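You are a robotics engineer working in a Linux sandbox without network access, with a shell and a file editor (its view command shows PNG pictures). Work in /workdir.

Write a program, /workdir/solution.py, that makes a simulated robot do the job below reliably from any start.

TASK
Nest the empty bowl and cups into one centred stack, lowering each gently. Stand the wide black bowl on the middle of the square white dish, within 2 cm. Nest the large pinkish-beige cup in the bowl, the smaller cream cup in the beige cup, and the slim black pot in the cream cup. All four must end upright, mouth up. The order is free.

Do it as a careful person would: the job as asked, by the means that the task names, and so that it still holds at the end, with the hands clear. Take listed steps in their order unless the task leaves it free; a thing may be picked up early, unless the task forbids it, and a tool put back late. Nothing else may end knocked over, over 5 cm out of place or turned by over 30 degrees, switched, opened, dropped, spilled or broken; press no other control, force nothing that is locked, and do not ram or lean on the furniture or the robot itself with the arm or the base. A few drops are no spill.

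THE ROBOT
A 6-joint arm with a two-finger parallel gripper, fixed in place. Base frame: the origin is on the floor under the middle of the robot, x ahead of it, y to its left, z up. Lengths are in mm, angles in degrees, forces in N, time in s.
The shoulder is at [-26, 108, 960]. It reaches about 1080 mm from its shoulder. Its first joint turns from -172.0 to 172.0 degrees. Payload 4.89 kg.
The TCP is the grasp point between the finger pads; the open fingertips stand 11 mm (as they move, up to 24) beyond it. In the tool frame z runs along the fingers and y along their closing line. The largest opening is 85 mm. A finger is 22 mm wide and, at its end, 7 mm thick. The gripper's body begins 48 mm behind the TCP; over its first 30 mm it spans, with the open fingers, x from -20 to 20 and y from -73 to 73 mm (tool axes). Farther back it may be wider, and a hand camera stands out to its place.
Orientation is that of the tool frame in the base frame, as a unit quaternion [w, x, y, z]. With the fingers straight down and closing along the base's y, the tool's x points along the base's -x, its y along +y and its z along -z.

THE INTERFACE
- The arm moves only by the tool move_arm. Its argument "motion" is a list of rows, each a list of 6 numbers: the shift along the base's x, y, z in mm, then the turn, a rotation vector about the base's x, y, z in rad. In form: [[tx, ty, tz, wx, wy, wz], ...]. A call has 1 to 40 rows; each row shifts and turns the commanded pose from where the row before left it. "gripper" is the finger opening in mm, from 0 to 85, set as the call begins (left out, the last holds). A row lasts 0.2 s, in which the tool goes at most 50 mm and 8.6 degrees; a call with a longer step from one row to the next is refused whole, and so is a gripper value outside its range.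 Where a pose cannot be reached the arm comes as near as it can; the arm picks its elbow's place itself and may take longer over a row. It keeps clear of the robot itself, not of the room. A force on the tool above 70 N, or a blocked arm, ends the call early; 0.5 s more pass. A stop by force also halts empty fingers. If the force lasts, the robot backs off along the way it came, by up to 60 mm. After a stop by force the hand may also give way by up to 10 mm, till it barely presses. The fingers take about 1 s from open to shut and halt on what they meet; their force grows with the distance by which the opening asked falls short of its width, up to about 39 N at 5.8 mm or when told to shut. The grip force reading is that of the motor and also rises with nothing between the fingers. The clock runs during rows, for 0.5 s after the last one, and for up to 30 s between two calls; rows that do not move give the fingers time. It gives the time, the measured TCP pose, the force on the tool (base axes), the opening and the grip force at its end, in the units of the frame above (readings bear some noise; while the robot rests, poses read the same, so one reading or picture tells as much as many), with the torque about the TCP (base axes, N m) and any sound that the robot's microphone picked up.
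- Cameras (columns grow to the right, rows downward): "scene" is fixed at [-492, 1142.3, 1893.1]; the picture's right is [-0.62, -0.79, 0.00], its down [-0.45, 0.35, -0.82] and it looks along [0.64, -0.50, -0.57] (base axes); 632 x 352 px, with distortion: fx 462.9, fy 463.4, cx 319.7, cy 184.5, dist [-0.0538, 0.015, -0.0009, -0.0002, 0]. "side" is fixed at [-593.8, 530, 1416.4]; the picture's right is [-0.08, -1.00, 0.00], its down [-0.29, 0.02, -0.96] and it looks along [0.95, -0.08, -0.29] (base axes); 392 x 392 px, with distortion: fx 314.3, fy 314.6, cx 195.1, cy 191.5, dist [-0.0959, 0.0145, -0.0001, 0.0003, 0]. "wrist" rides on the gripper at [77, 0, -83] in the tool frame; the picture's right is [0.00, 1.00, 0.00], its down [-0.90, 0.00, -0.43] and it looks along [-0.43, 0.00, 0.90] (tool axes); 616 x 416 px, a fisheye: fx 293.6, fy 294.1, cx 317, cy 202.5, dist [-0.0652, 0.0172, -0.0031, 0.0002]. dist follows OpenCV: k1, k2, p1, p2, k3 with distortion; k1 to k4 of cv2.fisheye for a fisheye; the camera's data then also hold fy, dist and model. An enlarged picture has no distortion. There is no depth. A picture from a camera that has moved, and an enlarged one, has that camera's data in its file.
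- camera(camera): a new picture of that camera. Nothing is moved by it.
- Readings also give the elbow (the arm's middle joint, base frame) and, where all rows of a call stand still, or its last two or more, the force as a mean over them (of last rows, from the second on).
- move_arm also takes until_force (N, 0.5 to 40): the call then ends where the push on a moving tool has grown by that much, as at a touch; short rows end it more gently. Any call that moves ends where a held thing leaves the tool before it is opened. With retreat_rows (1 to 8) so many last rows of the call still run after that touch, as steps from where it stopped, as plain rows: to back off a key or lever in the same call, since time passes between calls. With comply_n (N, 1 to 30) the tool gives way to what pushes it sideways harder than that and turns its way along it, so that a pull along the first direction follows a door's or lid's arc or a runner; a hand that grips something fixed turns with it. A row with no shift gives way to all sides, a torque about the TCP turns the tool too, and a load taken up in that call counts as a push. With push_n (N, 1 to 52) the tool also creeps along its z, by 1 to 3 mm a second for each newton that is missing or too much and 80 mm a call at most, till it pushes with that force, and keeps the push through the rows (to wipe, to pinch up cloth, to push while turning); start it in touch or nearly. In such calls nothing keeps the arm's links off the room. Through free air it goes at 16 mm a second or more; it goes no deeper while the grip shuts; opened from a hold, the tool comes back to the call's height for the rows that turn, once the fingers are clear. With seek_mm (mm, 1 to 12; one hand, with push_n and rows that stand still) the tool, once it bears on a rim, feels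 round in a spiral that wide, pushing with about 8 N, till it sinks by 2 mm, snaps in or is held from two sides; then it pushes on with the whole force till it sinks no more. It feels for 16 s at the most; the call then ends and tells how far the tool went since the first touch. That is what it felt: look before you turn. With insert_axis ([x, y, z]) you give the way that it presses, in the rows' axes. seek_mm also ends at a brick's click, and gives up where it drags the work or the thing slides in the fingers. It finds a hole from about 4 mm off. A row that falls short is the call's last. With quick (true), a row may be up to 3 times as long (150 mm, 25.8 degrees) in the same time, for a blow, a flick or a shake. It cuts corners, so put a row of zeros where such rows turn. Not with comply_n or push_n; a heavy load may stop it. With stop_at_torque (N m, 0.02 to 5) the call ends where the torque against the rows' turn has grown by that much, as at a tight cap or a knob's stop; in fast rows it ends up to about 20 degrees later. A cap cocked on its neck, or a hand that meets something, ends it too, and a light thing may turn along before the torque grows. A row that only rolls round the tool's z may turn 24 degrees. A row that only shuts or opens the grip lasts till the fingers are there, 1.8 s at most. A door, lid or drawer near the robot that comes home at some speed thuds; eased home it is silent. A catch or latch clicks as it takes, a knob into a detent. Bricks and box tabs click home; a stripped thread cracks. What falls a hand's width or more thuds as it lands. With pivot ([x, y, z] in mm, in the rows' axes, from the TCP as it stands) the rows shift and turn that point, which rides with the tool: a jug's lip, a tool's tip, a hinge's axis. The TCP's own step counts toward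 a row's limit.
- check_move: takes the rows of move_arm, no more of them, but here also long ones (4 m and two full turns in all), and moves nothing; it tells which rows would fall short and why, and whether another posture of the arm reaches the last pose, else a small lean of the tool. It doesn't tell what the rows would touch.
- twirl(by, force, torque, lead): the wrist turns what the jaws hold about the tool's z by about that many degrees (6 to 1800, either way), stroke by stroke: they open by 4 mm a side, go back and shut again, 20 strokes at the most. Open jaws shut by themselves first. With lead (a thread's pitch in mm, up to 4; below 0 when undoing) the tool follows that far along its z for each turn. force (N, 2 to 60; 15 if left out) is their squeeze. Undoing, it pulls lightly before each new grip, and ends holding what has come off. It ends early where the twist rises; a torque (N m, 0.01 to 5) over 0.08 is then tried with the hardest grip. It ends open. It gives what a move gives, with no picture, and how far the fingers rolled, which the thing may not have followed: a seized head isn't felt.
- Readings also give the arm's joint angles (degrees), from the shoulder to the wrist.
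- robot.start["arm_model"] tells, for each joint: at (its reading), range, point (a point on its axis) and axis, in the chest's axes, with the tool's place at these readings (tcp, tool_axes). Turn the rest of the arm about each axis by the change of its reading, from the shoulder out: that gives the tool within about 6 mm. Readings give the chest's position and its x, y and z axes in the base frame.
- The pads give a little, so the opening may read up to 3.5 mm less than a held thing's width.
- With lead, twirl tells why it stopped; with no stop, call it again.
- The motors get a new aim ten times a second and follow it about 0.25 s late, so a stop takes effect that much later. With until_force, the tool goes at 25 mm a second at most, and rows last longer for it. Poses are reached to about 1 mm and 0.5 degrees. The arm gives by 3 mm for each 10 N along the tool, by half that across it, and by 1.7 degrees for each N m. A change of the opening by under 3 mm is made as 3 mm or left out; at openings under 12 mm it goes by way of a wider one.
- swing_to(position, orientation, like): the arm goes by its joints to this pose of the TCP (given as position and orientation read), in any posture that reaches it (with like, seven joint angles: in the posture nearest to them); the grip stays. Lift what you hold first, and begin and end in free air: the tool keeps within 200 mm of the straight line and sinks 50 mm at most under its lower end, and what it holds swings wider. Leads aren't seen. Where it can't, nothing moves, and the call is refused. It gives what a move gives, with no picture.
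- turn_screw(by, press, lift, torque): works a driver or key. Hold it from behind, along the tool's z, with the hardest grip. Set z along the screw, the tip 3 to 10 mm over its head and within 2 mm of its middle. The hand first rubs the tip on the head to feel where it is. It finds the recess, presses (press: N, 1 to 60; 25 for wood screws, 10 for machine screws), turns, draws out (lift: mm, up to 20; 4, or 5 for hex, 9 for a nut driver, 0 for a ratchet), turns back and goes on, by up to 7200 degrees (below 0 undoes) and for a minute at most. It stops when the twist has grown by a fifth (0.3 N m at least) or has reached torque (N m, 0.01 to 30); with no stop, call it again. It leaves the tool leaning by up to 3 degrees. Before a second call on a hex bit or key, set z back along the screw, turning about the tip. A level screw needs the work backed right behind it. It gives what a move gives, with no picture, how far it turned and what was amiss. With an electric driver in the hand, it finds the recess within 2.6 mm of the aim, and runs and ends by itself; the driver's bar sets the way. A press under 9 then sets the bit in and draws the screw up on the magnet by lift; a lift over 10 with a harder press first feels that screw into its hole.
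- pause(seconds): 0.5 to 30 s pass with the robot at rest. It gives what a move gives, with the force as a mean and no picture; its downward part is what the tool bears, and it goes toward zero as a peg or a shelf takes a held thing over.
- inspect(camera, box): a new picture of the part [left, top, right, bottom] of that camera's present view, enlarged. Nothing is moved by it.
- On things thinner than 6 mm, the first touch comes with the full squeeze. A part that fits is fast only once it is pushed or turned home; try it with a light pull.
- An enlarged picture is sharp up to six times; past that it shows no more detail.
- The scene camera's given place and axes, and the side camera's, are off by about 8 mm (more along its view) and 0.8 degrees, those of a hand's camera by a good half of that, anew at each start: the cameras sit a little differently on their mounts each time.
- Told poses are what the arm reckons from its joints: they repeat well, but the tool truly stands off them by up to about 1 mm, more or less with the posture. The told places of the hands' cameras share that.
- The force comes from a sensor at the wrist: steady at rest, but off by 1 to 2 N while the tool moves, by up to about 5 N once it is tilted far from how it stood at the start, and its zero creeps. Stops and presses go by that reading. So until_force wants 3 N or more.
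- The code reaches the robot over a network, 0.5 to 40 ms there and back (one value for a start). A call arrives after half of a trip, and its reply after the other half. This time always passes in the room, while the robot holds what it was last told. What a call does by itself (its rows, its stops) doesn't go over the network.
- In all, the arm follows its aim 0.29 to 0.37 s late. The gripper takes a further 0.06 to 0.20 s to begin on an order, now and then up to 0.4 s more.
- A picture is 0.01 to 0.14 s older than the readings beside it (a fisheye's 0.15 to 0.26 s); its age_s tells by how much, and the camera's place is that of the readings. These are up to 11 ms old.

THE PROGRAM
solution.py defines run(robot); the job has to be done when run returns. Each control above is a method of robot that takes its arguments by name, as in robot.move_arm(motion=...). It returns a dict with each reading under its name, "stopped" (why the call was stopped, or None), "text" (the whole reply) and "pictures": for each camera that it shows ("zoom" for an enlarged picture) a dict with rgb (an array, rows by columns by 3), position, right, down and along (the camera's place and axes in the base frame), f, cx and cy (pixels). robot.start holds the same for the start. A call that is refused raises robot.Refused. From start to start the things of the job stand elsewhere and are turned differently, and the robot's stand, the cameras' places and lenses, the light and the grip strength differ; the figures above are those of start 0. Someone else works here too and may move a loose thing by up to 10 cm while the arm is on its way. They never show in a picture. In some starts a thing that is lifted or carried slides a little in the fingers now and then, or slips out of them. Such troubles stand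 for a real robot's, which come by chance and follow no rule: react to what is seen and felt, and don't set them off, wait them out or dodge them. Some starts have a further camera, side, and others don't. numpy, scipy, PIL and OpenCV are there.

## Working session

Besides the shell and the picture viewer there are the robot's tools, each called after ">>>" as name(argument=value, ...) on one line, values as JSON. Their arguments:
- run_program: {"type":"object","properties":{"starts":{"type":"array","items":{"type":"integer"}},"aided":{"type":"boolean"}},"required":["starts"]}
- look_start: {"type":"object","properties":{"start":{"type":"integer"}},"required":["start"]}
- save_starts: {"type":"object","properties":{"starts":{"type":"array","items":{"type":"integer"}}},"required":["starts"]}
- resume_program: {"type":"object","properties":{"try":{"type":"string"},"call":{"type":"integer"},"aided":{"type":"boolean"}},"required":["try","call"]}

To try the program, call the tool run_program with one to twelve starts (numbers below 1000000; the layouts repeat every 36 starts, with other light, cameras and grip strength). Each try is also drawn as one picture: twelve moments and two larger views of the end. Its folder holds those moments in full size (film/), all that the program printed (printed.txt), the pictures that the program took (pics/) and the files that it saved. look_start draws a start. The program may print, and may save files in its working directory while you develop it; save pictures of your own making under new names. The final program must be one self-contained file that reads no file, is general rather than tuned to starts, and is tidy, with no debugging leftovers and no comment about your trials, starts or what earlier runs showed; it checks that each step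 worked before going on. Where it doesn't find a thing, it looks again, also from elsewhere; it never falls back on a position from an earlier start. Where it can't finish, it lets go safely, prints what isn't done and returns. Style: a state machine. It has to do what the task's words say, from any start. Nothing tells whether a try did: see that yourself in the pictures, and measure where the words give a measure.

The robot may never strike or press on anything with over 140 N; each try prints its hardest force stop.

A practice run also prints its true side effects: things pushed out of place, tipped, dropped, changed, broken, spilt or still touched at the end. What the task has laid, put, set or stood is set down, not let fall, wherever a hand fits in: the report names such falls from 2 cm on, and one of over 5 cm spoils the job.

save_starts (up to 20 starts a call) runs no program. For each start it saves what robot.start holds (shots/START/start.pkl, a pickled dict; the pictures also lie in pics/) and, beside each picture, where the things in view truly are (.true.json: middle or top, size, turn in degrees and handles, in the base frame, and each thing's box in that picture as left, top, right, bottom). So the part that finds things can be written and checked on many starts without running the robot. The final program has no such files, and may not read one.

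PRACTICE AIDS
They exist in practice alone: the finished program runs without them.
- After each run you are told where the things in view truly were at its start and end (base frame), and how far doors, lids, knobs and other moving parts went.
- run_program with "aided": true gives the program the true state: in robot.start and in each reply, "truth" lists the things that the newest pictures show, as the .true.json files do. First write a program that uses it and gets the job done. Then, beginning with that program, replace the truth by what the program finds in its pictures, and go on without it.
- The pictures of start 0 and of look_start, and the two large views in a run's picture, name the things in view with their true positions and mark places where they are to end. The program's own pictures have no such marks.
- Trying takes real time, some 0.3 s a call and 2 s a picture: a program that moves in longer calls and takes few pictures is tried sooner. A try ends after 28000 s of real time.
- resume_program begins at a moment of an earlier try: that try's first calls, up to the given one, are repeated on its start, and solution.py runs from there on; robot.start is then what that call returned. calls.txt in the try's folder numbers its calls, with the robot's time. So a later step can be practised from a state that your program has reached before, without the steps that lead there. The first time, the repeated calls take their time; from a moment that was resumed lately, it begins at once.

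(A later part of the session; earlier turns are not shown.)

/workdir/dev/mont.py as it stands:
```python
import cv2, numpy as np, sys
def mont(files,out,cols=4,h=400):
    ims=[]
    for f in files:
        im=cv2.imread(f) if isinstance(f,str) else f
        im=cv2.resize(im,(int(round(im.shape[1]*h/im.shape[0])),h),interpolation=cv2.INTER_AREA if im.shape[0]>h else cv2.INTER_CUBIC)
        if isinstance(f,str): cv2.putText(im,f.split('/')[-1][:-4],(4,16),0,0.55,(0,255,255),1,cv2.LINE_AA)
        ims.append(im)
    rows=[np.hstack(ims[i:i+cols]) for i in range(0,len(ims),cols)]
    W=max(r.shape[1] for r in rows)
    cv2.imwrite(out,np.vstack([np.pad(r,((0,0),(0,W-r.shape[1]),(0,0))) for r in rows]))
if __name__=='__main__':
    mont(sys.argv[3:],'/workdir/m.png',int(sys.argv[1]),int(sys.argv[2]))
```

>>> run_program(starts=[252,266,264,270,262,231,233,237,241,245,247,249])

```text
start 252: the program ran to its end; ended at 314 s after 131 calls; force stops 0; side effects: none; picture: runs/029_start252/film.png
truly, at the start (base frame, mm): tint bowl middle [549.0, 799.0, 910.0], turned 42.0 degrees; pill dish middle [522.0, 438.0, 887.0], turned 49.0 degrees; brush cup middle [497.0, 244.0, 928.0], turned 72.0 degrees; tint bowl top [549.0, 799.0, 885.0], turned 42.0 degrees; dosing cup middle [429.0, -43.0, 918.0], turned 147.0 degrees; brush cup top [497.0, 244.0, 885.0], turned 72.0 degrees; brush pot middle [494.0, 958.0, 930.0], turned -54.0 degrees; dosing cup top [429.0, -43.0, 885.0], turned 147.0 degrees
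truly, at the end (base frame, mm): tint bowl middle [522.0, 439.0, 914.0], turned -29.0 degrees; pill dish middle [522.0, 438.0, 887.0], turned 49.0 degrees; brush cup middle [524.0, 439.0, 937.0], turned 71.0 degrees; tint bowl top [522.0, 439.0, 889.0], turned -29.0 degrees; dosing cup middle [526.0, 439.0, 932.0], turned 153.0 degrees; brush cup top [524.0, 439.0, 894.0], turned 71.0 degrees; brush pot middle [527.0, 438.0, 949.0], turned -121.0 degrees; dosing cup top [526.0, 439.0, 899.0], turned 153.0 degrees; nail lamp start button middle [693.0, 665.0, 968.0], slid to -0.0 (shut 0.0, open 3.0); press-on nail holder middle [678.0, 530.0, 894.0], turned -90.0 degrees; felt bit middle [698.0, 412.0, 893.0], turned to -0.0 degrees (shut 0.0, open 360.0); press-on nail holder middle [733.0, 530.0, 894.0], turned -90.0 degrees; nail lamp middle [723.0, 710.0, 922.0], turned -90.0 degrees; nail buffer middle [698.0, 323.0, 893.0], turned -90.0 degrees; nail buffer switch middle [698.0, 294.0, 911.0], slid to 0.0 (shut 0.0, open 13.0); make-up mirror head middle [928.0, 430.0, 1090.0], turned to 0.0 degrees (shut 0.0, open 30.0)
truly, parts that move: nail lamp start button slides from 0 (shut) to 3 (open) mm: -0 at the start, -0 to -0 on the way, -0 at the end; felt bit turns from 0 (shut) to 360 (open) degrees: -0 at the start, -0 to -0 on the way, -0 at the end; nail buffer switch slides from 0 (shut) to 13 (open) mm: 0 at the start, 0 to 0 on the way, 0 at the end; powder compact lid turns from 0 (shut) to 125 (open) degrees: -0 at the start, -0 to -0 on the way, -0 at the end; brush washer start button slides from 0 (shut) to 3 (open) mm: -0 at the start, -0 to -0 on the way, -0 at the end; heated hair brush switch slides from 0 (shut) to 13 (open) mm: -0 at the start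, -0 to -0 on the way, -0 at the end; hair dryer switch slides from 0 (shut) to 13 (open) mm: 0 at the start, 0 to 0 on the way, 0 at the end; safety outlet test button slides from 0 (shut) to 3 (open) mm: -0 at the start, -0 to -0 on the way, -0 at the end
The black bowl stands 0.8 mm from the middle of the white dish
The beige cup stands 1.3 mm from the middle of the black bowl
The cream cup has slipped
The cream cup stands 0.7 mm from the middle of the beige cup
The black pot stands 1.7 mm from the middle of the cream cup
Done: the bowl, both cups and the pot are nested on the dish

start 266: the program ran to its end; ended at 268 s after 114 calls; force stops 0; side effects: none; picture: runs/029_start266/film.png
truly, at the start (base frame, mm): tint bowl middle [483.0, 808.0, 910.0], turned 122.0 degrees; pill dish middle [488.0, 245.0, 887.0], turned -85.0 degrees; brush cup middle [372.0, 245.0, 928.0], turned -102.0 degrees; tint bowl top [483.0, 808.0, 885.0], turned 122.0 degrees; dosing cup middle [384.0, -28.0, 918.0], turned 32.0 degrees; brush cup top [372.0, 245.0, 885.0], turned -102.0 degrees; brush pot middle [361.0, 937.0, 930.0], turned 15.0 degrees; dosing cup top [384.0, -28.0, 885.0], turned 32.0 degrees; heated hair brush middle [648.0, 70.0, 901.0], turned -90.0 degrees; nail buffer switch middle [648.0, 294.0, 911.0], slid to 0.0 (shut 0.0, open 13.0); heated hair brush switch middle [648.0, -21.0, 916.0], slid to -0.0 (shut 0.0, open 13.0); heat mat middle [648.0, 70.0, 881.0], turned -90.0 degrees
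truly, at the end (base frame, mm): tint bowl middle [488.0, 245.0, 914.0], turned 80.0 degrees; pill dish middle [488.0, 245.0, 887.0], turned -84.0 degrees; brush cup middle [488.0, 246.0, 937.0], turned -110.0 degrees; tint bowl top [488.0, 245.0, 889.0], turned 80.0 degrees; dosing cup middle [489.0, 246.0, 932.0], turned 37.0 degrees; brush cup top [488.0, 246.0, 894.0], turned -110.0 degrees; brush pot middle [489.0, 246.0, 949.0], turned -42.0 degrees; dosing cup top [489.0, 246.0, 899.0], turned 37.0 degrees; nail buffer switch middle [648.0, 294.0, 911.0], slid to 0.0 (shut 0.0, open 13.0); nail buffer middle [648.0, 323.0, 893.0], turned -90.0 degrees; felt bit middle [648.0, 412.0, 893.0], turned to -0.0 degrees (shut 0.0, open 360.0); powder compact lid middle [753.0, 280.0, 895.0], turned to -0.0 degrees (shut 0.0, open 125.0); powder compact middle [753.0, 280.0, 885.0], turned -82.0 degrees; make-up mirror head middle [878.0, 430.0, 1090.0], turned to 0.0 degrees (shut 0.0, open 30.0); press-on nail holder middle [628.0, 530.0, 894.0], turned -90.0 degrees; heated hair brush middle [648.0, 70.0, 901.0], turned -90.0 degrees
truly, parts that move: nail buffer switch slides from 0 (shut) to 13 (open) mm: 0 at the start, 0 to 0 on the way, 0 at the end; heated hair brush switch slides from 0 (shut) to 13 (open) mm: -0 at the start, -0 to -0 on the way, -0 at the end; nail lamp start button slides from 0 (shut) to 3 (open) mm: -0 at the start, -0 to -0 on the way, -0 at the end; felt bit turns from 0 (shut) to 360 (open) degrees: -0 at the start, -0 to -0 on the way, -0 at the end; make-up mirror head turns from 0 (shut) to 30 (open) degrees: 0 at the start, 0 to 0 on the way, 0 at the end; powder compact lid turns from 0 (shut) to 125 (open) degrees: -0 at the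 start, -0 to -0 on the way, -0 at the end; brush washer start button slides from 0 (shut) to 3 (open) mm: -0 at the start, -0 to -0 on the way, -0 at the end; scrub disc turns from 0 (shut) to 360 (open) degrees: -0 at the start, -0 to -0 on the way, -0 at the end
The black bowl stands 0.2 mm from the middle of the white dish
The beige cup stands 0.4 mm from the middle of the black bowl
The cream cup stands 0.7 mm from the middle of the beige cup
The black pot stands 0.4 mm from the middle of the cream cup
Done: the bowl, both cups and the pot are nested on the dish

start 264: the program ran to its end; ended at 267 s after 115 calls; force stops 0; side effects: none; picture: runs/029_start264/film.png
truly, at the start (base frame, mm): tint bowl middle [506.0, 605.0, 910.0], turned 61.0 degrees; pill dish middle [413.0, 428.0, 887.0], turned 117.0 degrees; brush cup middle [502.0, 280.0, 928.0], turned 96.0 degrees; tint bowl top [506.0, 605.0, 885.0], turned 61.0 degrees; dosing cup middle [412.0, 247.0, 918.0], turned -81.0 degrees; brush cup top [502.0, 280.0, 885.0], turned 96.0 degrees; brush pot middle [449.0, 942.0, 930.0], turned -69.0 degrees; dosing cup top [412.0, 247.0, 885.0], turned -81.0 degrees; heated hair brush switch middle [648.0, -21.0, 916.0], slid to -0.0 (shut 0.0, open 13.0); heated hair brush middle [648.0, 70.0, 901.0], turned -90.0 degrees; heat mat middle [648.0, 70.0, 881.0], turned -90.0 degrees; wig stand middle [828.0, -100.0, 1048.0], turned -90.0 degrees; wig middle [836.0, -100.0, 1121.0], turned -90.0 degrees; nail buffer switch middle [648.0, 294.0, 911.0], slid to 0.0 (shut 0.0, open 13.0); brush washer start button middle [813.0, 175.0, 903.0], slid to -0.0 (shut 0.0, open 3.0); comb middle [633.0, -200.0, 883.0], turned -90.0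 degrees
truly, at the end (base frame, mm): tint bowl middle [413.0, 429.0, 914.0], turned 67.0 degrees; pill dish middle [413.0, 428.0, 887.0], turned 117.0 degrees; brush cup middle [413.0, 429.0, 937.0], turned 100.0 degrees; tint bowl top [413.0, 429.0, 889.0], turned 67.0 degrees; dosing cup middle [413.0, 428.0, 932.0], turned -34.0 degrees; brush cup top [413.0, 429.0, 894.0], turned 100.0 degrees; brush pot middle [415.0, 428.0, 949.0], turned -138.0 degrees; dosing cup top [413.0, 428.0, 899.0], turned -34.0 degrees; nail lamp start button middle [643.0, 665.0, 968.0], slid to -0.0 (shut 0.0, open 3.0); press-on nail holder middle [628.0, 530.0, 894.0], turned -90.0 degrees; felt bit middle [648.0, 412.0, 893.0], turned to -0.0 degrees (shut 0.0, open 360.0); press-on nail holder middle [683.0, 530.0, 894.0], turned -90.0 degrees; nail buffer middle [648.0, 323.0, 893.0], turned -90.0 degrees; nail buffer switch middle [648.0, 294.0, 911.0], slid to 0.0 (shut 0.0, open 13.0); nail lamp middle [673.0, 710.0, 922.0], turned -90.0 degrees
truly, parts that move: heated hair brush switch slides from 0 (shut) to 13 (open) mm: -0 at the start, -0 to -0 on the way, -0 at the end; nail buffer switch slides from 0 (shut) to 13 (open) mm: 0 at the start, 0 to 0 on the way, 0 at the end; brush washer start button slides from 0 (shut) to 3 (open) mm: -0 at the start, -0 to -0 on the way, -0 at the end; nail lamp start button slides from 0 (shut) to 3 (open) mm: -0 at the start, -0 to -0 on the way, -0 at the end; felt bit turns from 0 (shut) to 360 (open) degrees: -0 at the start, -0 to -0 on the way, -0 at the end; make-up mirror head turns from 0 (shut) to 30 (open) degrees: 0 at the start, 0 to 0 on the way, 0 at the end; powder compact lid turns from 0 (shut) to 125 (open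) degrees: -0 at the start, -0 to -0 on the way, -0 at the end; scrub disc turns from 0 (shut) to 360 (open) degrees: -0 at the start, -0 to -0 on the way, -0 at the end
The black bowl stands 1.1 mm from the middle of the white dish
The beige cup stands 0.4 mm from the middle of the black bowl
The cream cup stands 0.8 mm from the middle of the beige cup
The black pot stands 0.9 mm from the middle of the cream cup
Done: the bowl, both cups and the pot are nested on the dish

start 270: the program ran to its end; ended at 284 s after 121 calls; force stops 0; side effects: none; picture: runs/029_start270/film.png
truly, at the start (base frame, mm): tint bowl middle [943.0, 46.0, 910.0], turned -116.0 degrees; pill dish middle [703.0, 29.0, 887.0], turned 44.0 degrees; brush cup middle [528.0, -212.0, 928.0], turned 51.0 degrees; tint bowl top [943.0, 46.0, 885.0], turned -116.0 degrees; dosing cup middle [314.0, -492.0, 918.0], turned -49.0 degrees; brush cup top [528.0, -212.0, 885.0], turned 51.0 degrees; brush pot middle [1085.0, 155.0, 930.0], turned -71.0 degrees; dosing cup top [314.0, -492.0, 885.0], turned -49.0 degrees; nail buffer switch middle [702.0, -356.0, 911.0], slid to 0.0 (shut 0.0, open 13.0); nail buffer middle [722.0, -336.0, 893.0], turned -135.0 degrees; felt bit middle [785.0, -272.0, 893.0], turned to -0.0 degrees (shut 0.0, open 360.0)
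truly, at the end (base frame, mm): tint bowl middle [703.0, 29.0, 914.0], turned -122.0 degrees; pill dish middle [703.0, 29.0, 887.0], turned 44.0 degrees; brush cup middle [705.0, 28.0, 937.0], turned 28.0 degrees; tint bowl top [703.0, 29.0, 889.0], turned -122.0 degrees; dosing cup middle [705.0, 27.0, 932.0], turned -30.0 degrees; brush cup top [705.0, 28.0, 894.0], turned 28.0 degrees; brush pot middle [706.0, 27.0, 949.0], turned -122.0 degrees; dosing cup top [705.0, 27.0, 899.0], turned -30.0 degrees; nail lamp start button middle [960.0, -90.0, 968.0], slid to -0.0 (shut 0.0, open 3.0); nail lamp middle [1013.0, -79.0, 922.0], turned -135.0 degrees; press-on nail holder middle [854.0, -175.0, 894.0], turned -135.0 degrees; nail polish cap middle [1104.0, 49.0, 936.0], turned -108.0 degrees; press-on nail holder middle [893.0, -214.0, 894.0], turned -135.0 degrees; nail polish bottle middle [1104.0, 49.0, 905.0], turned -108.0 degrees; nail polish cap middle [1144.0, 73.0, 936.0], turned -117.0 degrees; felt bit middle [785.0, -272.0, 893.0], turned to -0.0 degrees (shut 0.0, open 360.0)
truly, parts that move: nail buffer switch slides from 0 (shut) to 13 (open) mm: 0 at the start, 0 to 0 on the way, 0 at the end; felt bit turns from 0 (shut) to 360 (open) degrees: -0 at the start, -0 to -0 on the way, -0 at the end; heated hair brush switch slides from 0 (shut) to 13 (open) mm: -0 at the start, -0 to -0 on the way, -0 at the end; powder compact lid turns from 0 (shut) to 125 (open) degrees: -0 at the start, -0 to -0 on the way, -0 at the end; nail lamp start button slides from 0 (shut) to 3 (open) mm: -0 at the start, -0 to -0 on the way, -0 at the end; brush washer start button slides from 0 (shut) to 3 (open) mm: -0 at the start, -0 to -0 on the way, -0 at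 the end; top right vanity bench drawer slides from 0 (shut) to 615 (open) mm: 0 at the start, 0 to 0 on the way, 0 at the end
The black bowl stands 0.7 mm from the middle of the white dish
The beige cup is not as it was last seen; coming in anew
The beige cup stands 1.3 mm from the middle of the black bowl
The cream cup stands 1.0 mm from the middle of the beige cup
The black pot stands 1.3 mm from the middle of the cream cup
Done: the bowl, both cups and the pot are nested on the dish

start 262: the program ran to its end; ended at 270 s after 114 calls; force stops 0; side effects: none; picture: runs/029_start262/film.png
truly, at the start (base frame, mm): tint bowl middle [496.0, 512.0, 910.0], turned 72.0 degrees; pill dish middle [409.0, 270.0, 887.0], turned -64.0 degrees; brush cup middle [428.0, 94.0, 928.0], turned 162.0 degrees; tint bowl top [496.0, 512.0, 885.0], turned 72.0 degrees; dosing cup middle [390.0, -216.0, 918.0], turned -72.0 degrees; brush cup top [428.0, 94.0, 885.0], turned 162.0 degrees; brush pot middle [466.0, 799.0, 930.0], turned 20.0 degrees; dosing cup top [390.0, -216.0, 885.0], turned -72.0 degrees
truly, at the end (base frame, mm): tint bowl middle [409.0, 270.0, 914.0], turned 57.0 degrees; pill dish middle [409.0, 270.0, 887.0], turned -64.0 degrees; brush cup middle [409.0, 270.0, 937.0], turned 157.0 degrees; tint bowl top [409.0, 270.0, 889.0], turned 57.0 degrees; dosing cup middle [408.0, 270.0, 932.0], turned -46.0 degrees; brush cup top [409.0, 270.0, 894.0], turned 157.0 degrees; brush pot middle [408.0, 270.0, 949.0], turned -20.0 degrees; dosing cup top [408.0, 270.0, 899.0], turned -46.0 degrees; press-on nail holder middle [628.0, 430.0, 894.0], turned -90.0 degrees; felt bit middle [648.0, 312.0, 893.0], turned to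 -0.0 degrees (shut 0.0, open 360.0); nail lamp start button middle [643.0, 565.0, 968.0], slid to -0.0 (shut 0.0, open 3.0); nail buffer switch middle [648.0, 194.0, 911.0], slid to 0.0 (shut 0.0, open 13.0); nail buffer middle [648.0, 223.0, 893.0], turned -90.0 degrees; press-on nail holder middle [683.0, 430.0, 894.0], turned -90.0 degrees; nail lamp middle [673.0, 610.0, 922.0], turned -90.0 degrees; make-up mirror head middle [878.0, 330.0, 1090.0], turned to 0.0 degrees (shut 0.0, open 30.0)
truly, parts that move: nail lamp start button slides from 0 (shut) to 3 (open) mm: -0 at the start, -0 to -0 on the way, -0 at the end; felt bit turns from 0 (shut) to 360 (open) degrees: -0 at the start, -0 to -0 on the way, -0 at the end; nail buffer switch slides from 0 (shut) to 13 (open) mm: 0 at the start, 0 to 0 on the way, 0 at the end; powder compact lid turns from 0 (shut) to 125 (open) degrees: -0 at the start, -0 to -0 on the way, -0 at the end; make-up mirror head turns from 0 (shut) to 30 (open) degrees: 0 at the start, 0 to 0 on the way, 0 at the end; brush washer start button slides from 0 (shut) to 3 (open) mm: -0 at the start, -0 to -0 on the way, -0 at the end; heated hair brush switch slides from 0 (shut) to 13 (open) mm: -0 at the start, -0 to -0 on the way, -0 at the end; scrub disc turns from 0 (shut) to 360 (open) degrees: -0 at the start, -0 to -0 on the way, -0 at the end
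The black bowl stands 0.5 mm from the middle of the white dish
The beige cup stands 0.5 mm from the middle of the black bowl
The cream cup stands 1.0 mm from the middle of the beige cup
The black pot stands 0.4 mm from the middle of the cream cup
Done: the bowl, both cups and the pot are nested on the dish

start 231: the program ran to its end; ended at 272 s after 115 calls; force stops 0; side effects: none; picture: runs/029_start231/film.png
truly, at the start (base frame, mm): tint bowl middle [565.0, 678.0, 910.0], turned 105.0 degrees; pill dish middle [598.0, 319.0, 887.0], turned 35.0 degrees; brush cup middle [590.0, 180.0, 928.0], turned -87.0 degrees; dosing cup middle [558.0, -108.0, 918.0], turned 139.0 degrees; brush cup top [590.0, 180.0, 885.0], turned -87.0 degrees; brush pot middle [595.0, 805.0, 930.0], turned -177.0 degrees; dosing cup top [558.0, -108.0, 885.0], turned 139.0 degrees
truly, at the end (base frame, mm): tint bowl middle [598.0, 320.0, 914.0], turned 94.0 degrees; pill dish middle [598.0, 319.0, 887.0], turned 35.0 degrees; brush cup middle [599.0, 319.0, 937.0], turned -90.0 degrees; tint bowl top [598.0, 320.0, 889.0], turned 94.0 degrees; dosing cup middle [599.0, 320.0, 932.0], turned 152.0 degrees; brush cup top [599.0, 319.0, 894.0], turned -90.0 degrees; brush pot middle [600.0, 321.0, 949.0], turned 157.0 degrees; dosing cup top [599.0, 320.0, 899.0], turned 152.0 degrees; press-on nail holder middle [728.0, 430.0, 894.0], turned -90.0 degrees; felt bit middle [748.0, 312.0, 893.0], turned to -0.0 degrees (shut 0.0, open 360.0); press-on nail holder middle [783.0, 430.0, 894.0], turned -90.0 degrees; nail buffer switch middle [748.0, 194.0, 911.0], slid to 0.0 (shut 0.0, open 13.0); nail buffer middle [748.0, 223.0, 893.0], turned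 -90.0 degrees; make-up mirror head middle [978.0, 330.0, 1090.0], turned to 0.0 degrees (shut 0.0, open 30.0); nail lamp middle [773.0, 610.0, 922.0], turned -90.0 degrees; make-up mirror switch middle [930.0, 336.0, 908.0], slid to 0.0 (shut 0.0, open 13.0)
truly, parts that move: nail lamp start button slides from 0 (shut) to 3 (open) mm: -0 at the start, -0 to -0 on the way, -0 at the end; felt bit turns from 0 (shut) to 360 (open) degrees: -0 at the start, -0 to -0 on the way, -0 at the end; powder compact lid turns from 0 (shut) to 125 (open) degrees: -0 at the start, -0 to -0 on the way, -0 at the end; nail buffer switch slides from 0 (shut) to 13 (open) mm: 0 at the start, 0 to 0 on the way, 0 at the end; heated hair brush switch slides from 0 (shut) to 13 (open) mm: -0 at the start, -0 to -0 on the way, -0 at the end; brush washer start button slides from 0 (shut) to 3 (open) mm: -0 at the start, -0 to -0 on the way, -0 at the end; safety outlet reset button slides from 0 (shut) to 3 (open) mm: -0 at the start, -0 to -0 on the way, -0 at the end; safety outlet test button slides from 0 (shut) to 3 (open) mm: -0 at the start, -0 to -0 on the way, -0 at the end
The black bowl stands 1.0 mm from the middle of the white dish
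The beige cup stands 0.9 mm from the middle of the black bowl
The cream cup stands 0.6 mm from the middle of the beige cup
The black pot stands 2.2 mm from the middle of the cream cup
Done: the bowl, both cups and the pot are nested on the dish

start 233: the program ran to its end; ended at 271 s after 121 calls; force stops 0; side effects: none; picture: runs/029_start233/film.png
truly, at the start (base frame, mm): tint bowl middle [491.0, 646.0, 910.0], turned -59.0 degrees; pill dish middle [447.0, 283.0, 887.0], turned 163.0 degrees; brush cup middle [535.0, 41.0, 928.0], turned 58.0 degrees; dosing cup middle [519.0, -152.0, 918.0], turned -63.0 degrees; brush cup top [535.0, 41.0, 885.0], turned 58.0 degrees; brush pot middle [471.0, 765.0, 930.0], turned 131.0 degrees; dosing cup top [519.0, -152.0, 885.0], turned -63.0 degrees
truly, at the end (base frame, mm): tint bowl middle [448.0, 284.0, 914.0], turned -92.0 degrees; pill dish middle [447.0, 283.0, 887.0], turned 163.0 degrees; brush cup middle [448.0, 284.0, 937.0], turned 59.0 degrees; tint bowl top [448.0, 284.0, 889.0], turned -92.0 degrees; dosing cup middle [448.0, 284.0, 932.0], turned -54.0 degrees; brush cup top [448.0, 284.0, 894.0], turned 59.0 degrees; brush pot middle [450.0, 283.0, 949.0], turned 105.0 degrees; dosing cup top [448.0, 284.0, 899.0], turned -54.0 degrees; felt bit middle [698.0, 362.0, 893.0], turned to -0.0 degrees (shut 0.0, open 360.0); nail buffer switch middle [698.0, 244.0, 911.0], slid to 0.0 (shut 0.0, open 13.0); nail buffer middle [698.0, 273.0, 893.0], turned -90.0 degrees; press-on nail holder middle [678.0, 480.0, 894.0], turned -90.0 degrees; nail lamp start button middle [693.0, 615.0, 968.0], slid to -0.0 (shut 0.0, open 3.0); press-on nail holder middle [733.0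, 480.0, 894.0], turned -90.0 degrees; powder compact lid middle [803.0, 230.0, 895.0], turned to -0.0 degrees (shut 0.0, open 125.0); powder compact middle [803.0, 230.0, 885.0], turned -82.0 degrees
truly, parts that move: nail lamp start button slides from 0 (shut) to 3 (open) mm: -0 at the start, -0 to -0 on the way, -0 at the end; felt bit turns from 0 (shut) to 360 (open) degrees: -0 at the start, -0 to -0 on the way, -0 at the end; nail buffer switch slides from 0 (shut) to 13 (open) mm: 0 at the start, 0 to 0 on the way, 0 at the end; powder compact lid turns from 0 (shut) to 125 (open) degrees: -0 at the start, -0 to -0 on the way, -0 at the end; heated hair brush switch slides from 0 (shut) to 13 (open) mm: -0 at the start, -0 to -0 on the way, -0 at the end; brush washer start button slides from 0 (shut) to 3 (open) mm: -0 at the start, -0 to -0 on the way, -0 at the end; hair dryer switch slides from 0 (shut) to 13 (open) mm: 0 at the start, 0 to 0 on the way, 0 at the end; safety outlet test button slides from 0 (shut) to 3 (open) mm: -0 at the start, -0 to -0 on the way, -0 at the end
The black bowl is not as it was last seen; coming in anew
The black bowl stands 1.2 mm from the middle of the white dish
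The beige cup stands 0.2 mm from the middle of the black bowl
The cream cup stands 0.4 mm from the middle of the beige cup
The black pot stands 0.8 mm from the middle of the cream cup
Done: the bowl, both cups and the pot are nested on the dish

start 237: the program ran to its end; ended at 262 s after 114 calls; force stops 0; side effects: none; picture: runs/029_start237/film.png
truly, at the start (base frame, mm): tint bowl middle [591.0, 642.0, 910.0], turned -43.0 degrees; pill dish middle [511.0, 386.0, 887.0], turned 137.0 degrees; brush cup middle [532.0, 202.0, 928.0], turned -115.0 degrees; dosing cup middle [545.0, 80.0, 918.0], turned -18.0 degrees; brush cup top [532.0, 202.0, 885.0], turned -115.0 degrees; brush pot middle [598.0, 774.0, 930.0], turned -35.0 degrees; dosing cup top [545.0, 80.0, 885.0], turned -18.0 degrees
truly, at the end (base frame, mm): tint bowl middle [511.0, 386.0, 914.0], turned -39.0 degrees; pill dish middle [511.0, 386.0, 887.0], turned 137.0 degrees; brush cup middle [512.0, 386.0, 937.0], turned -112.0 degrees; tint bowl top [511.0, 386.0, 889.0], turned -39.0 degrees; dosing cup middle [513.0, 386.0, 932.0], turned -16.0 degrees; brush cup top [512.0, 386.0, 894.0], turned -112.0 degrees; brush pot middle [514.0, 387.0, 949.0], turned -75.0 degrees; dosing cup top [513.0, 386.0, 899.0], turned -16.0 degrees; press-on nail holder middle [728.0, 530.0, 894.0], turned -90.0 degrees; felt bit middle [748.0, 412.0, 893.0], turned to -0.0 degrees (shut 0.0, open 360.0); nail lamp start button middle [743.0, 665.0, 968.0], slid to -0.0 (shut 0.0, open 3.0); nail buffer switch middle [748.0, 294.0, 911.0], slid to 0.0 (shut 0.0, open 13.0); nail buffer middle [748.0, 323.0, 893.0], turned -90.0 degrees; press-on nail holder middle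 [783.0, 530.0, 894.0], turned -90.0 degrees; nail lamp middle [773.0, 710.0, 922.0], turned -90.0 degrees; make-up mirror head middle [978.0, 430.0, 1090.0], turned to 0.0 degrees (shut 0.0, open 30.0)
truly, parts that move: felt bit turns from 0 (shut) to 360 (open) degrees: -0 at the start, -0 to -0 on the way, -0 at the end; nail buffer switch slides from 0 (shut) to 13 (open) mm: 0 at the start, 0 to 0 on the way, 0 at the end; powder compact lid turns from 0 (shut) to 125 (open) degrees: -0 at the start, -0 to -0 on the way, -0 at the end; heated hair brush switch slides from 0 (shut) to 13 (open) mm: -0 at the start, -0 to -0 on the way, -0 at the end; brush washer start button slides from 0 (shut) to 3 (open) mm: -0 at the start, -0 to -0 on the way, -0 at the end; safety outlet test button slides from 0 (shut) to 3 (open) mm: -0 at the start, -0 to -0 on the way, -0 at the end; safety outlet reset button slides from 0 (shut) to 3 (open) mm: -0 at the start, -0 to -0 on the way, -0 at the end; nail lamp start button slides from 0 (shut) to 3 (open) mm: -0 at the start, -0 to -0 on the way, -0 at the end
The black bowl stands 0.7 mm from the middle of the white dish
The beige cup stands 0.7 mm from the middle of the black bowl
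The cream cup stands 0.8 mm from the middle of the beige cup
The black pot stands 1.1 mm from the middle of the cream cup
Done: the bowl, both cups and the pot are nested on the dish

start 241: the program ran to its end; ended at 271 s after 116 calls; force stops 0; side effects: none; picture: runs/029_start241/film.png
truly, at the start (base frame, mm): tint bowl middle [434.0, 647.0, 910.0], turned -169.0 degrees; pill dish middle [500.0, 320.0, 887.0], turned 29.0 degrees; brush cup middle [494.0, -36.0, 928.0], turned -70.0 degrees; tint bowl top [434.0, 647.0, 885.0], turned -169.0 degrees; dosing cup middle [586.0, 8.0, 918.0], turned -76.0 degrees; brush cup top [494.0, -36.0, 885.0], turned -70.0 degrees; brush pot middle [551.0, 778.0, 930.0], turned 24.0 degrees; dosing cup top [586.0, 8.0, 885.0], turned -76.0 degrees
truly, at the end (base frame, mm): tint bowl middle [499.0, 321.0, 914.0], turned -173.0 degrees; pill dish middle [500.0, 320.0, 887.0], turned 29.0 degrees; brush cup middle [499.0, 320.0, 937.0], turned -60.0 degrees; tint bowl top [499.0, 321.0, 889.0], turned -173.0 degrees; dosing cup middle [497.0, 320.0, 932.0], turned -68.0 degrees; brush cup top [499.0, 320.0, 894.0], turned -60.0 degrees; brush pot middle [497.0, 320.0, 949.0], turned 5.0 degrees; dosing cup top [497.0, 320.0, 899.0], turned -68.0 degrees; felt bit middle [698.0, 362.0, 893.0], turned to -0.0 degrees (shut 0.0, open 360.0); press-on nail holder middle [678.0, 480.0, 894.0], turned -90.0 degrees; nail buffer switch middle [698.0, 244.0, 911.0], slid to 0.0 (shut 0.0, open 13.0); nail lamp start button middle [693.0, 615.0, 968.0], slid to -0.0 (shut 0.0, open 3.0); nail buffer middle [698.0, 273.0, 893.0], turned -90.0 degrees; press-on nail holder middle [733.0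, 480.0, 894.0], turned -90.0 degrees; make-up mirror head middle [928.0, 380.0, 1090.0], turned to 0.0 degrees (shut 0.0, open 30.0); nail lamp middle [723.0, 660.0, 922.0], turned -90.0 degrees
truly, parts that move: nail lamp start button slides from 0 (shut) to 3 (open) mm: -0 at the start, -0 to -0 on the way, -0 at the end; felt bit turns from 0 (shut) to 360 (open) degrees: -0 at the start, -0 to -0 on the way, -0 at the end; nail buffer switch slides from 0 (shut) to 13 (open) mm: 0 at the start, 0 to 0 on the way, 0 at the end; powder compact lid turns from 0 (shut) to 125 (open) degrees: -0 at the start, -0 to -0 on the way, -0 at the end; brush washer start button slides from 0 (shut) to 3 (open) mm: -0 at the start, -0 to -0 on the way, -0 at the end; heated hair brush switch slides from 0 (shut) to 13 (open) mm: -0 at the start, -0 to -0 on the way, -0 at the end; hair dryer switch slides from 0 (shut) to 13 (open) mm: 0 at the start, 0 to 0 on the way, 0 at the end; safety outlet reset button slides from 0 (shut) to 3 (open) mm: -0 at the start, -0 to -0 on the way, -0 at the end
The black bowl stands 0.2 mm from the middle of the white dish
The beige cup stands 0.5 mm from the middle of the black bowl
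The cream cup stands 2.5 mm from the middle of the beige cup
The black pot stands 1.0 mm from the middle of the cream cup
Done: the bowl, both cups and the pot are nested on the dish

start 245: the program ran to its end; ended at 271 s after 115 calls; force stops 0; side effects: none; picture: runs/029_start245/film.png
truly, at the start (base frame, mm): tint bowl middle [479.0, 605.0, 910.0], turned 0.0 degrees; pill dish middle [578.0, 399.0, 887.0], turned -74.0 degrees; brush cup middle [605.0, 245.0, 928.0], turned -124.0 degrees; tint bowl top [479.0, 605.0, 885.0], turned 0.0 degrees; dosing cup middle [506.0, -129.0, 918.0], turned -164.0 degrees; brush cup top [605.0, 245.0, 885.0], turned -124.0 degrees; brush pot middle [480.0, 884.0, 930.0], turned 88.0 degrees; dosing cup top [506.0, -129.0, 885.0], turned -164.0 degrees; heated hair brush middle [698.0, 20.0, 901.0], turned -90.0 degrees; nail buffer switch middle [698.0, 244.0, 911.0], slid to 0.0 (shut 0.0, open 13.0); heated hair brush switch middle [698.0, -71.0, 916.0], slid to -0.0 (shut 0.0, open 13.0); heat mat middle [698.0, 20.0, 881.0], turned -90.0 degrees; nail buffer middle [698.0, 273.0, 893.0], turned -90.0 degrees; powder compact lid middle [803.0, 230.0, 895.0], turned to -0.0 degrees (shut 0.0, open 125.0); wig stand middle [878.0, -150.0, 1048.0], turned -90.0 degrees; powder compact middle [803.0, 230.0, 885.0], turned -82.0 degrees
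truly, at the end (base frame, mm): tint bowl middle [579.0, 399.0, 914.0], turned -19.0 degrees; pill dish middle [578.0, 399.0, 887.0], turned -74.0 degrees; brush cup middle [580.0, 399.0, 937.0], turned -126.0 degrees; tint bowl top [579.0, 399.0, 889.0], turned -19.0 degrees; dosing cup middle [580.0, 400.0, 932.0], turned -156.0 degrees; brush cup top [580.0, 399.0, 894.0], turned -126.0 degrees; brush pot middle [581.0, 400.0, 949.0], turned 47.0 degrees; dosing cup top [580.0, 400.0, 899.0], turned -156.0 degrees; nail lamp start button middle [693.0, 615.0, 968.0], slid to -0.0 (shut 0.0, open 3.0); press-on nail holder middle [678.0, 480.0, 894.0], turned -90.0 degrees; press-on nail holder middle [733.0, 480.0, 894.0], turned -90.0 degrees; felt bit middle [698.0, 362.0, 893.0], turned to -0.0 degrees (shut 0.0, open 360.0); make-up mirror head middle [928.0, 380.0, 1090.0], turned to 0.0 degrees (shut 0.0, open 30.0); nail lamp middle [723.0, 660.0, 922.0], turned -90.0 degrees; nail buffer middle [698.0, 273.0, 893.0], turned -90.0 degrees; nail buffer switch middle [698.0, 244.0, 911.0], slid to 0.0 (shut 0.0, open 13.0)
truly, parts that move: nail buffer switch slides from 0 (shut) to 13 (open) mm: 0 at the start, 0 to 0 on the way, 0 at the end; heated hair brush switch slides from 0 (shut) to 13 (open) mm: -0 at the start, -0 to -0 on the way, -0 at the end; powder compact lid turns from 0 (shut) to 125 (open) degrees: -0 at the start, -0 to -0 on the way, -0 at the end; nail lamp start button slides from 0 (shut) to 3 (open) mm: -0 at the start, -0 to -0 on the way, -0 at the end; felt bit turns from 0 (shut) to 360 (open) degrees: -0 at the start, -0 to -0 on the way, -0 at the end; brush washer start button slides from 0 (shut) to 3 (open) mm: -0 at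 the start, -0 to -0 on the way, -0 at the end; hair dryer switch slides from 0 (shut) to 13 (open) mm: 0 at the start, 0 to 0 on the way, 0 at the end; safety outlet test button slides from 0 (shut) to 3 (open) mm: -0 at the start, -0 to -0 on the way, -0 at the end
The black bowl stands 1.8 mm from the middle of the white dish
The beige cup stands 0.6 mm from the middle of the black bowl
The cream cup stands 1.0 mm from the middle of the beige cup
The black pot stands 1.3 mm from the middle of the cream cup
Done: the bowl, both cups and the pot are nested on the dish

start 247: the program ran to its end; ended at 234 s after 105 calls; force stops 0; side effects: none; picture: runs/029_start247/film.png
truly, at the start (base frame, mm): tint bowl middle [540.0, 510.0, 910.0], turned -170.0 degrees; pill dish middle [543.0, 368.0, 887.0], turned 85.0 degrees; brush cup middle [515.0, 167.0, 928.0], turned 23.0 degrees; tint bowl top [540.0, 510.0, 885.0], turned -170.0 degrees; dosing cup middle [504.0, -188.0, 918.0], turned -4.0 degrees; brush cup top [515.0, 167.0, 885.0], turned 23.0 degrees; brush pot middle [500.0, 690.0, 930.0], turned -56.0 degrees; dosing cup top [504.0, -188.0, 885.0], turned -4.0 degrees
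truly, at the end (base frame, mm): tint bowl middle [543.0, 369.0, 914.0], turned 145.0 degrees; pill dish middle [543.0, 368.0, 887.0], turned 85.0 degrees; brush cup middle [544.0, 369.0, 937.0], turned 24.0 degrees; tint bowl top [543.0, 369.0, 889.0], turned 145.0 degrees; dosing cup middle [545.0, 369.0, 932.0], turned 9.0 degrees; brush cup top [544.0, 369.0, 894.0], turned 24.0 degrees; brush pot middle [546.0, 369.0, 949.0], turned -47.0 degrees; dosing cup top [545.0, 369.0, 899.0], turned 9.0 degrees; nail lamp start button middle [743.0, 615.0, 968.0], slid to -0.0 (shut 0.0, open 3.0); press-on nail holder middle [728.0, 480.0, 894.0], turned -90.0 degrees; felt bit middle [748.0, 362.0, 893.0], turned to -0.0 degrees (shut 0.0, open 360.0); press-on nail holder middle [783.0, 480.0, 894.0], turned -90.0 degrees; nail buffer middle [748.0, 273.0, 893.0], turned -90.0 degrees; nail buffer switch middle [748.0, 244.0, 911.0], slid to 0.0 (shut 0.0, open 13.0); nail lamp middle [773.0, 660.0, 922.0], turned -90.0 degrees; make-up mirror head middle [978.0, 380.0, 1090.0], turned to 0.0 degrees (shut 0.0, open 30.0)
truly, parts that move: nail lamp start button slides from 0 (shut) to 3 (open) mm: -0 at the start, -0 to -0 on the way, -0 at the end; felt bit turns from 0 (shut) to 360 (open) degrees: -0 at the start, -0 to -0 on the way, -0 at the end; nail buffer switch slides from 0 (shut) to 13 (open) mm: 0 at the start, 0 to 0 on the way, 0 at the end; powder compact lid turns from 0 (shut) to 125 (open) degrees: -0 at the start, -0 to -0 on the way, -0 at the end; brush washer start button slides from 0 (shut) to 3 (open) mm: -0 at the start, -0 to -0 on the way, -0 at the end; heated hair brush switch slides from 0 (shut) to 13 (open) mm: -0 at the start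, -0 to -0 on the way, -0 at the end; safety outlet test button slides from 0 (shut) to 3 (open) mm: -0 at the start, -0 to -0 on the way, -0 at the end; safety outlet reset button slides from 0 (shut) to 3 (open) mm: -0 at the start, -0 to -0 on the way, -0 at the end
The black bowl is not as it was last seen; coming in anew
The black bowl stands 0.9 mm from the middle of the white dish
The beige cup stands 0.5 mm from the middle of the black bowl
The cream cup stands 0.0 mm from the middle of the beige cup
The black pot stands 1.6 mm from the middle of the cream cup
Done: the bowl, both cups and the pot are nested on the dish

start 249: the program ran to its end; ended at 223 s after 98 calls; force stops 0; side effects: none; picture: runs/029_start249/film.png
truly, at the start (base frame, mm): tint bowl middle [530.0, 580.0, 910.0], turned 0.0 degrees; pill dish middle [555.0, 443.0, 887.0], turned 115.0 degrees; brush cup middle [539.0, 271.0, 928.0], turned -177.0 degrees; tint bowl top [530.0, 580.0, 885.0], turned 0.0 degrees; dosing cup middle [492.0, 30.0, 918.0], turned 35.0 degrees; brush cup top [539.0, 271.0, 885.0], turned -177.0 degrees; brush pot middle [536.0, 680.0, 930.0], turned -89.0 degrees; dosing cup top [492.0, 30.0, 885.0], turned 35.0 degrees
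truly, at the end (base frame, mm): tint bowl middle [555.0, 444.0, 914.0], turned 5.0 degrees; pill dish middle [555.0, 443.0, 887.0], turned 115.0 degrees; brush cup middle [556.0, 443.0, 937.0], turned -179.0 degrees; tint bowl top [555.0, 444.0, 889.0], turned 5.0 degrees; dosing cup middle [557.0, 443.0, 932.0], turned 29.0 degrees; brush cup top [556.0, 443.0, 894.0], turned -179.0 degrees; brush pot middle [558.0, 443.0, 949.0], turned -87.0 degrees; dosing cup top [557.0, 443.0, 899.0], turned 29.0 degrees; nail lamp start button middle [693.0, 665.0, 968.0], slid to -0.0 (shut 0.0, open 3.0); press-on nail holder middle [678.0, 530.0, 894.0], turned -90.0 degrees; press-on nail holder middle [733.0, 530.0, 894.0], turned -90.0 degrees; felt bit middle [698.0, 412.0, 893.0], turned to -0.0 degrees (shut 0.0, open 360.0); nail lamp middle [723.0, 710.0, 922.0], turned -90.0 degrees; make-up mirror head middle [928.0, 430.0, 1090.0], turned to 0.0 degrees (shut 0.0, open 30.0); nail buffer middle [698.0, 323.0, 893.0], turned -90.0 degrees; nail buffer switch middle [698.0, 294.0, 911.0], slid to 0.0 (shut 0.0, open 13.0)
truly, parts that move: felt bit turns from 0 (shut) to 360 (open) degrees: -0 at the start, -0 to -0 on the way, -0 at the end; nail buffer switch slides from 0 (shut) to 13 (open) mm: 0 at the start, 0 to 0 on the way, 0 at the end; nail lamp start button slides from 0 (shut) to 3 (open) mm: -0 at the start, -0 to -0 on the way, -0 at the end; powder compact lid turns from 0 (shut) to 125 (open) degrees: -0 at the start, -0 to -0 on the way, -0 at the end; brush washer start button slides from 0 (shut) to 3 (open) mm: -0 at the start, -0 to -0 on the way, -0 at the end; heated hair brush switch slides from 0 (shut) to 13 (open) mm: -0 at the start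, -0 to -0 on the way, -0 at the end; hair dryer switch slides from 0 (shut) to 13 (open) mm: 0 at the start, 0 to 0 on the way, 0 at the end; safety outlet test button slides from 0 (shut) to 3 (open) mm: -0 at the start, -0 to -0 on the way, -0 at the end
The black bowl stands 1.1 mm from the middle of the white dish
The beige cup stands 0.9 mm from the middle of the black bowl
The cream cup stands 0.5 mm from the middle of the beige cup
The black pot stands 0.4 mm from the middle of the cream cup
Done: the bowl, both cups and the pot are nested on the dish
```

View /workdir/runs/029_start252/film.png

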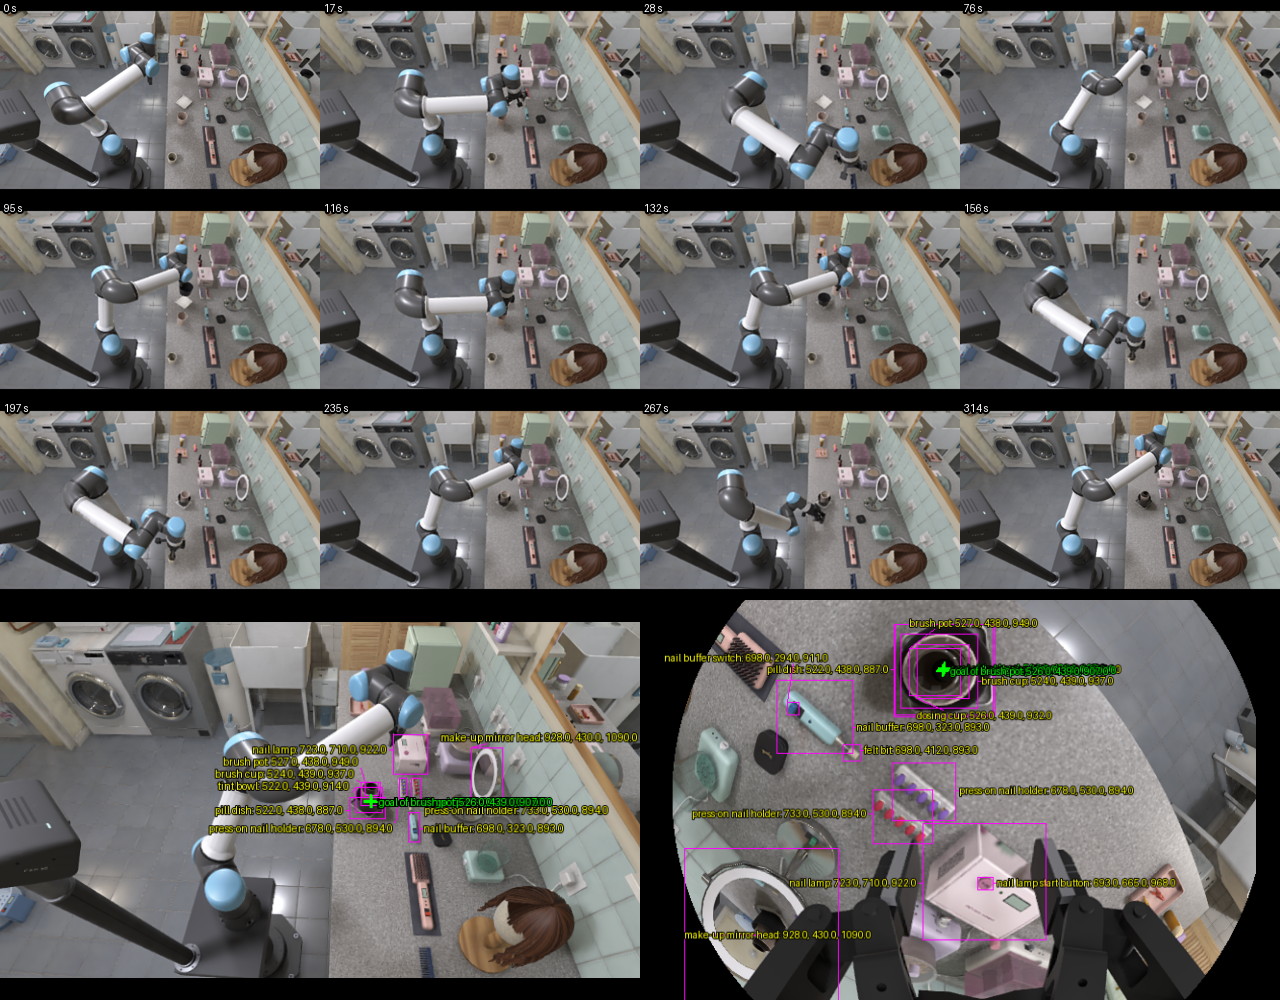

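```bash
cd /workdir && grep -n -i -E "stopp|thud|left" runs/029_start252/calls.txt | head; sed -n 55,100p runs/029_start252/calls.txt | cut -c1-200; ls runs/029_start252/pics | grep png
```

```text
55 151.7 s move_arm
56 151.7 s camera
57 156.4 s move_arm
58 156.4 s camera
59 158.4 s move_arm
60 158.4 s camera
61 160.9 s move_arm
62 163.4 s move_arm
63 165.6 s move_arm
64 165.7 s camera
65 167.8 s pause
66 169.4 s move_arm
67 171.2 s move_arm
68 174.7 s move_arm
69 174.7 s camera
70 178.1 s move_arm
71 178.1 s camera
72 181.6 s move_arm
73 181.6 s camera
74 196.6 s move_arm
75 196.6 s camera
76 199.3 s move_arm
77 199.3 s camera
78 201.8 s move_arm
79 203.6 s move_arm
80 205.9 s move_arm
81 205.9 s camera
82 209.8 s move_arm
83 216.1 s move_arm
84 216.1 s camera
85 218.1 s move_arm
86 223.5 s move_arm
87 226.0 s move_arm
88 227.8 s move_arm
89 230.3 s move_arm
90 231.5 s move_arm
91 234.0 s move_arm
92 234.0 s camera
93 235.4 s move_arm
94 235.4 s camera
95 238.9 s move_arm
96 239.0 s camera
97 240.7 s move_arm
98 240.8 s camera
99 245.1 s move_arm
100 246.9 s move_arm
000_scene.png
000_side.png
000_wrist.png
003_wrist.png
006_wrist.png
009_wrist.png
012_wrist.png
015_wrist.png
018_wrist.png
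021_wrist.png
024_wrist.png
026_wrist.png
031_wrist.png
035_wrist.png
046_wrist.png
048_wrist.png
051_wrist.png
053_wrist.png
058_wrist.png
062_wrist.png
072_wrist.png
074_wrist.png
077_wrist.png
079_wrist.png
084_wrist.png
090_wrist.png
092_wrist.png
094_wrist.png
097_wrist.png
099_wrist.png
103_wrist.png
107_wrist.png
116_wrist.png
119_wrist.png
121_wrist.png
123_wrist.png
128_wrist.png
131_wrist.png
139_wrist.png
141_wrist.png
146_wrist.png
149_wrist.png
157_wrist.png
159_wrist.png
```

```bash
cd /workdir && P=runs/029_start252/pics; python3 dev/mont.py 3 416 $P/079_wrist.png $P/084_wrist.png $P/090_wrist.png $P/099_wrist.png $P/103_wrist.png $P/107_wrist.png
```

```text
(no output)
```

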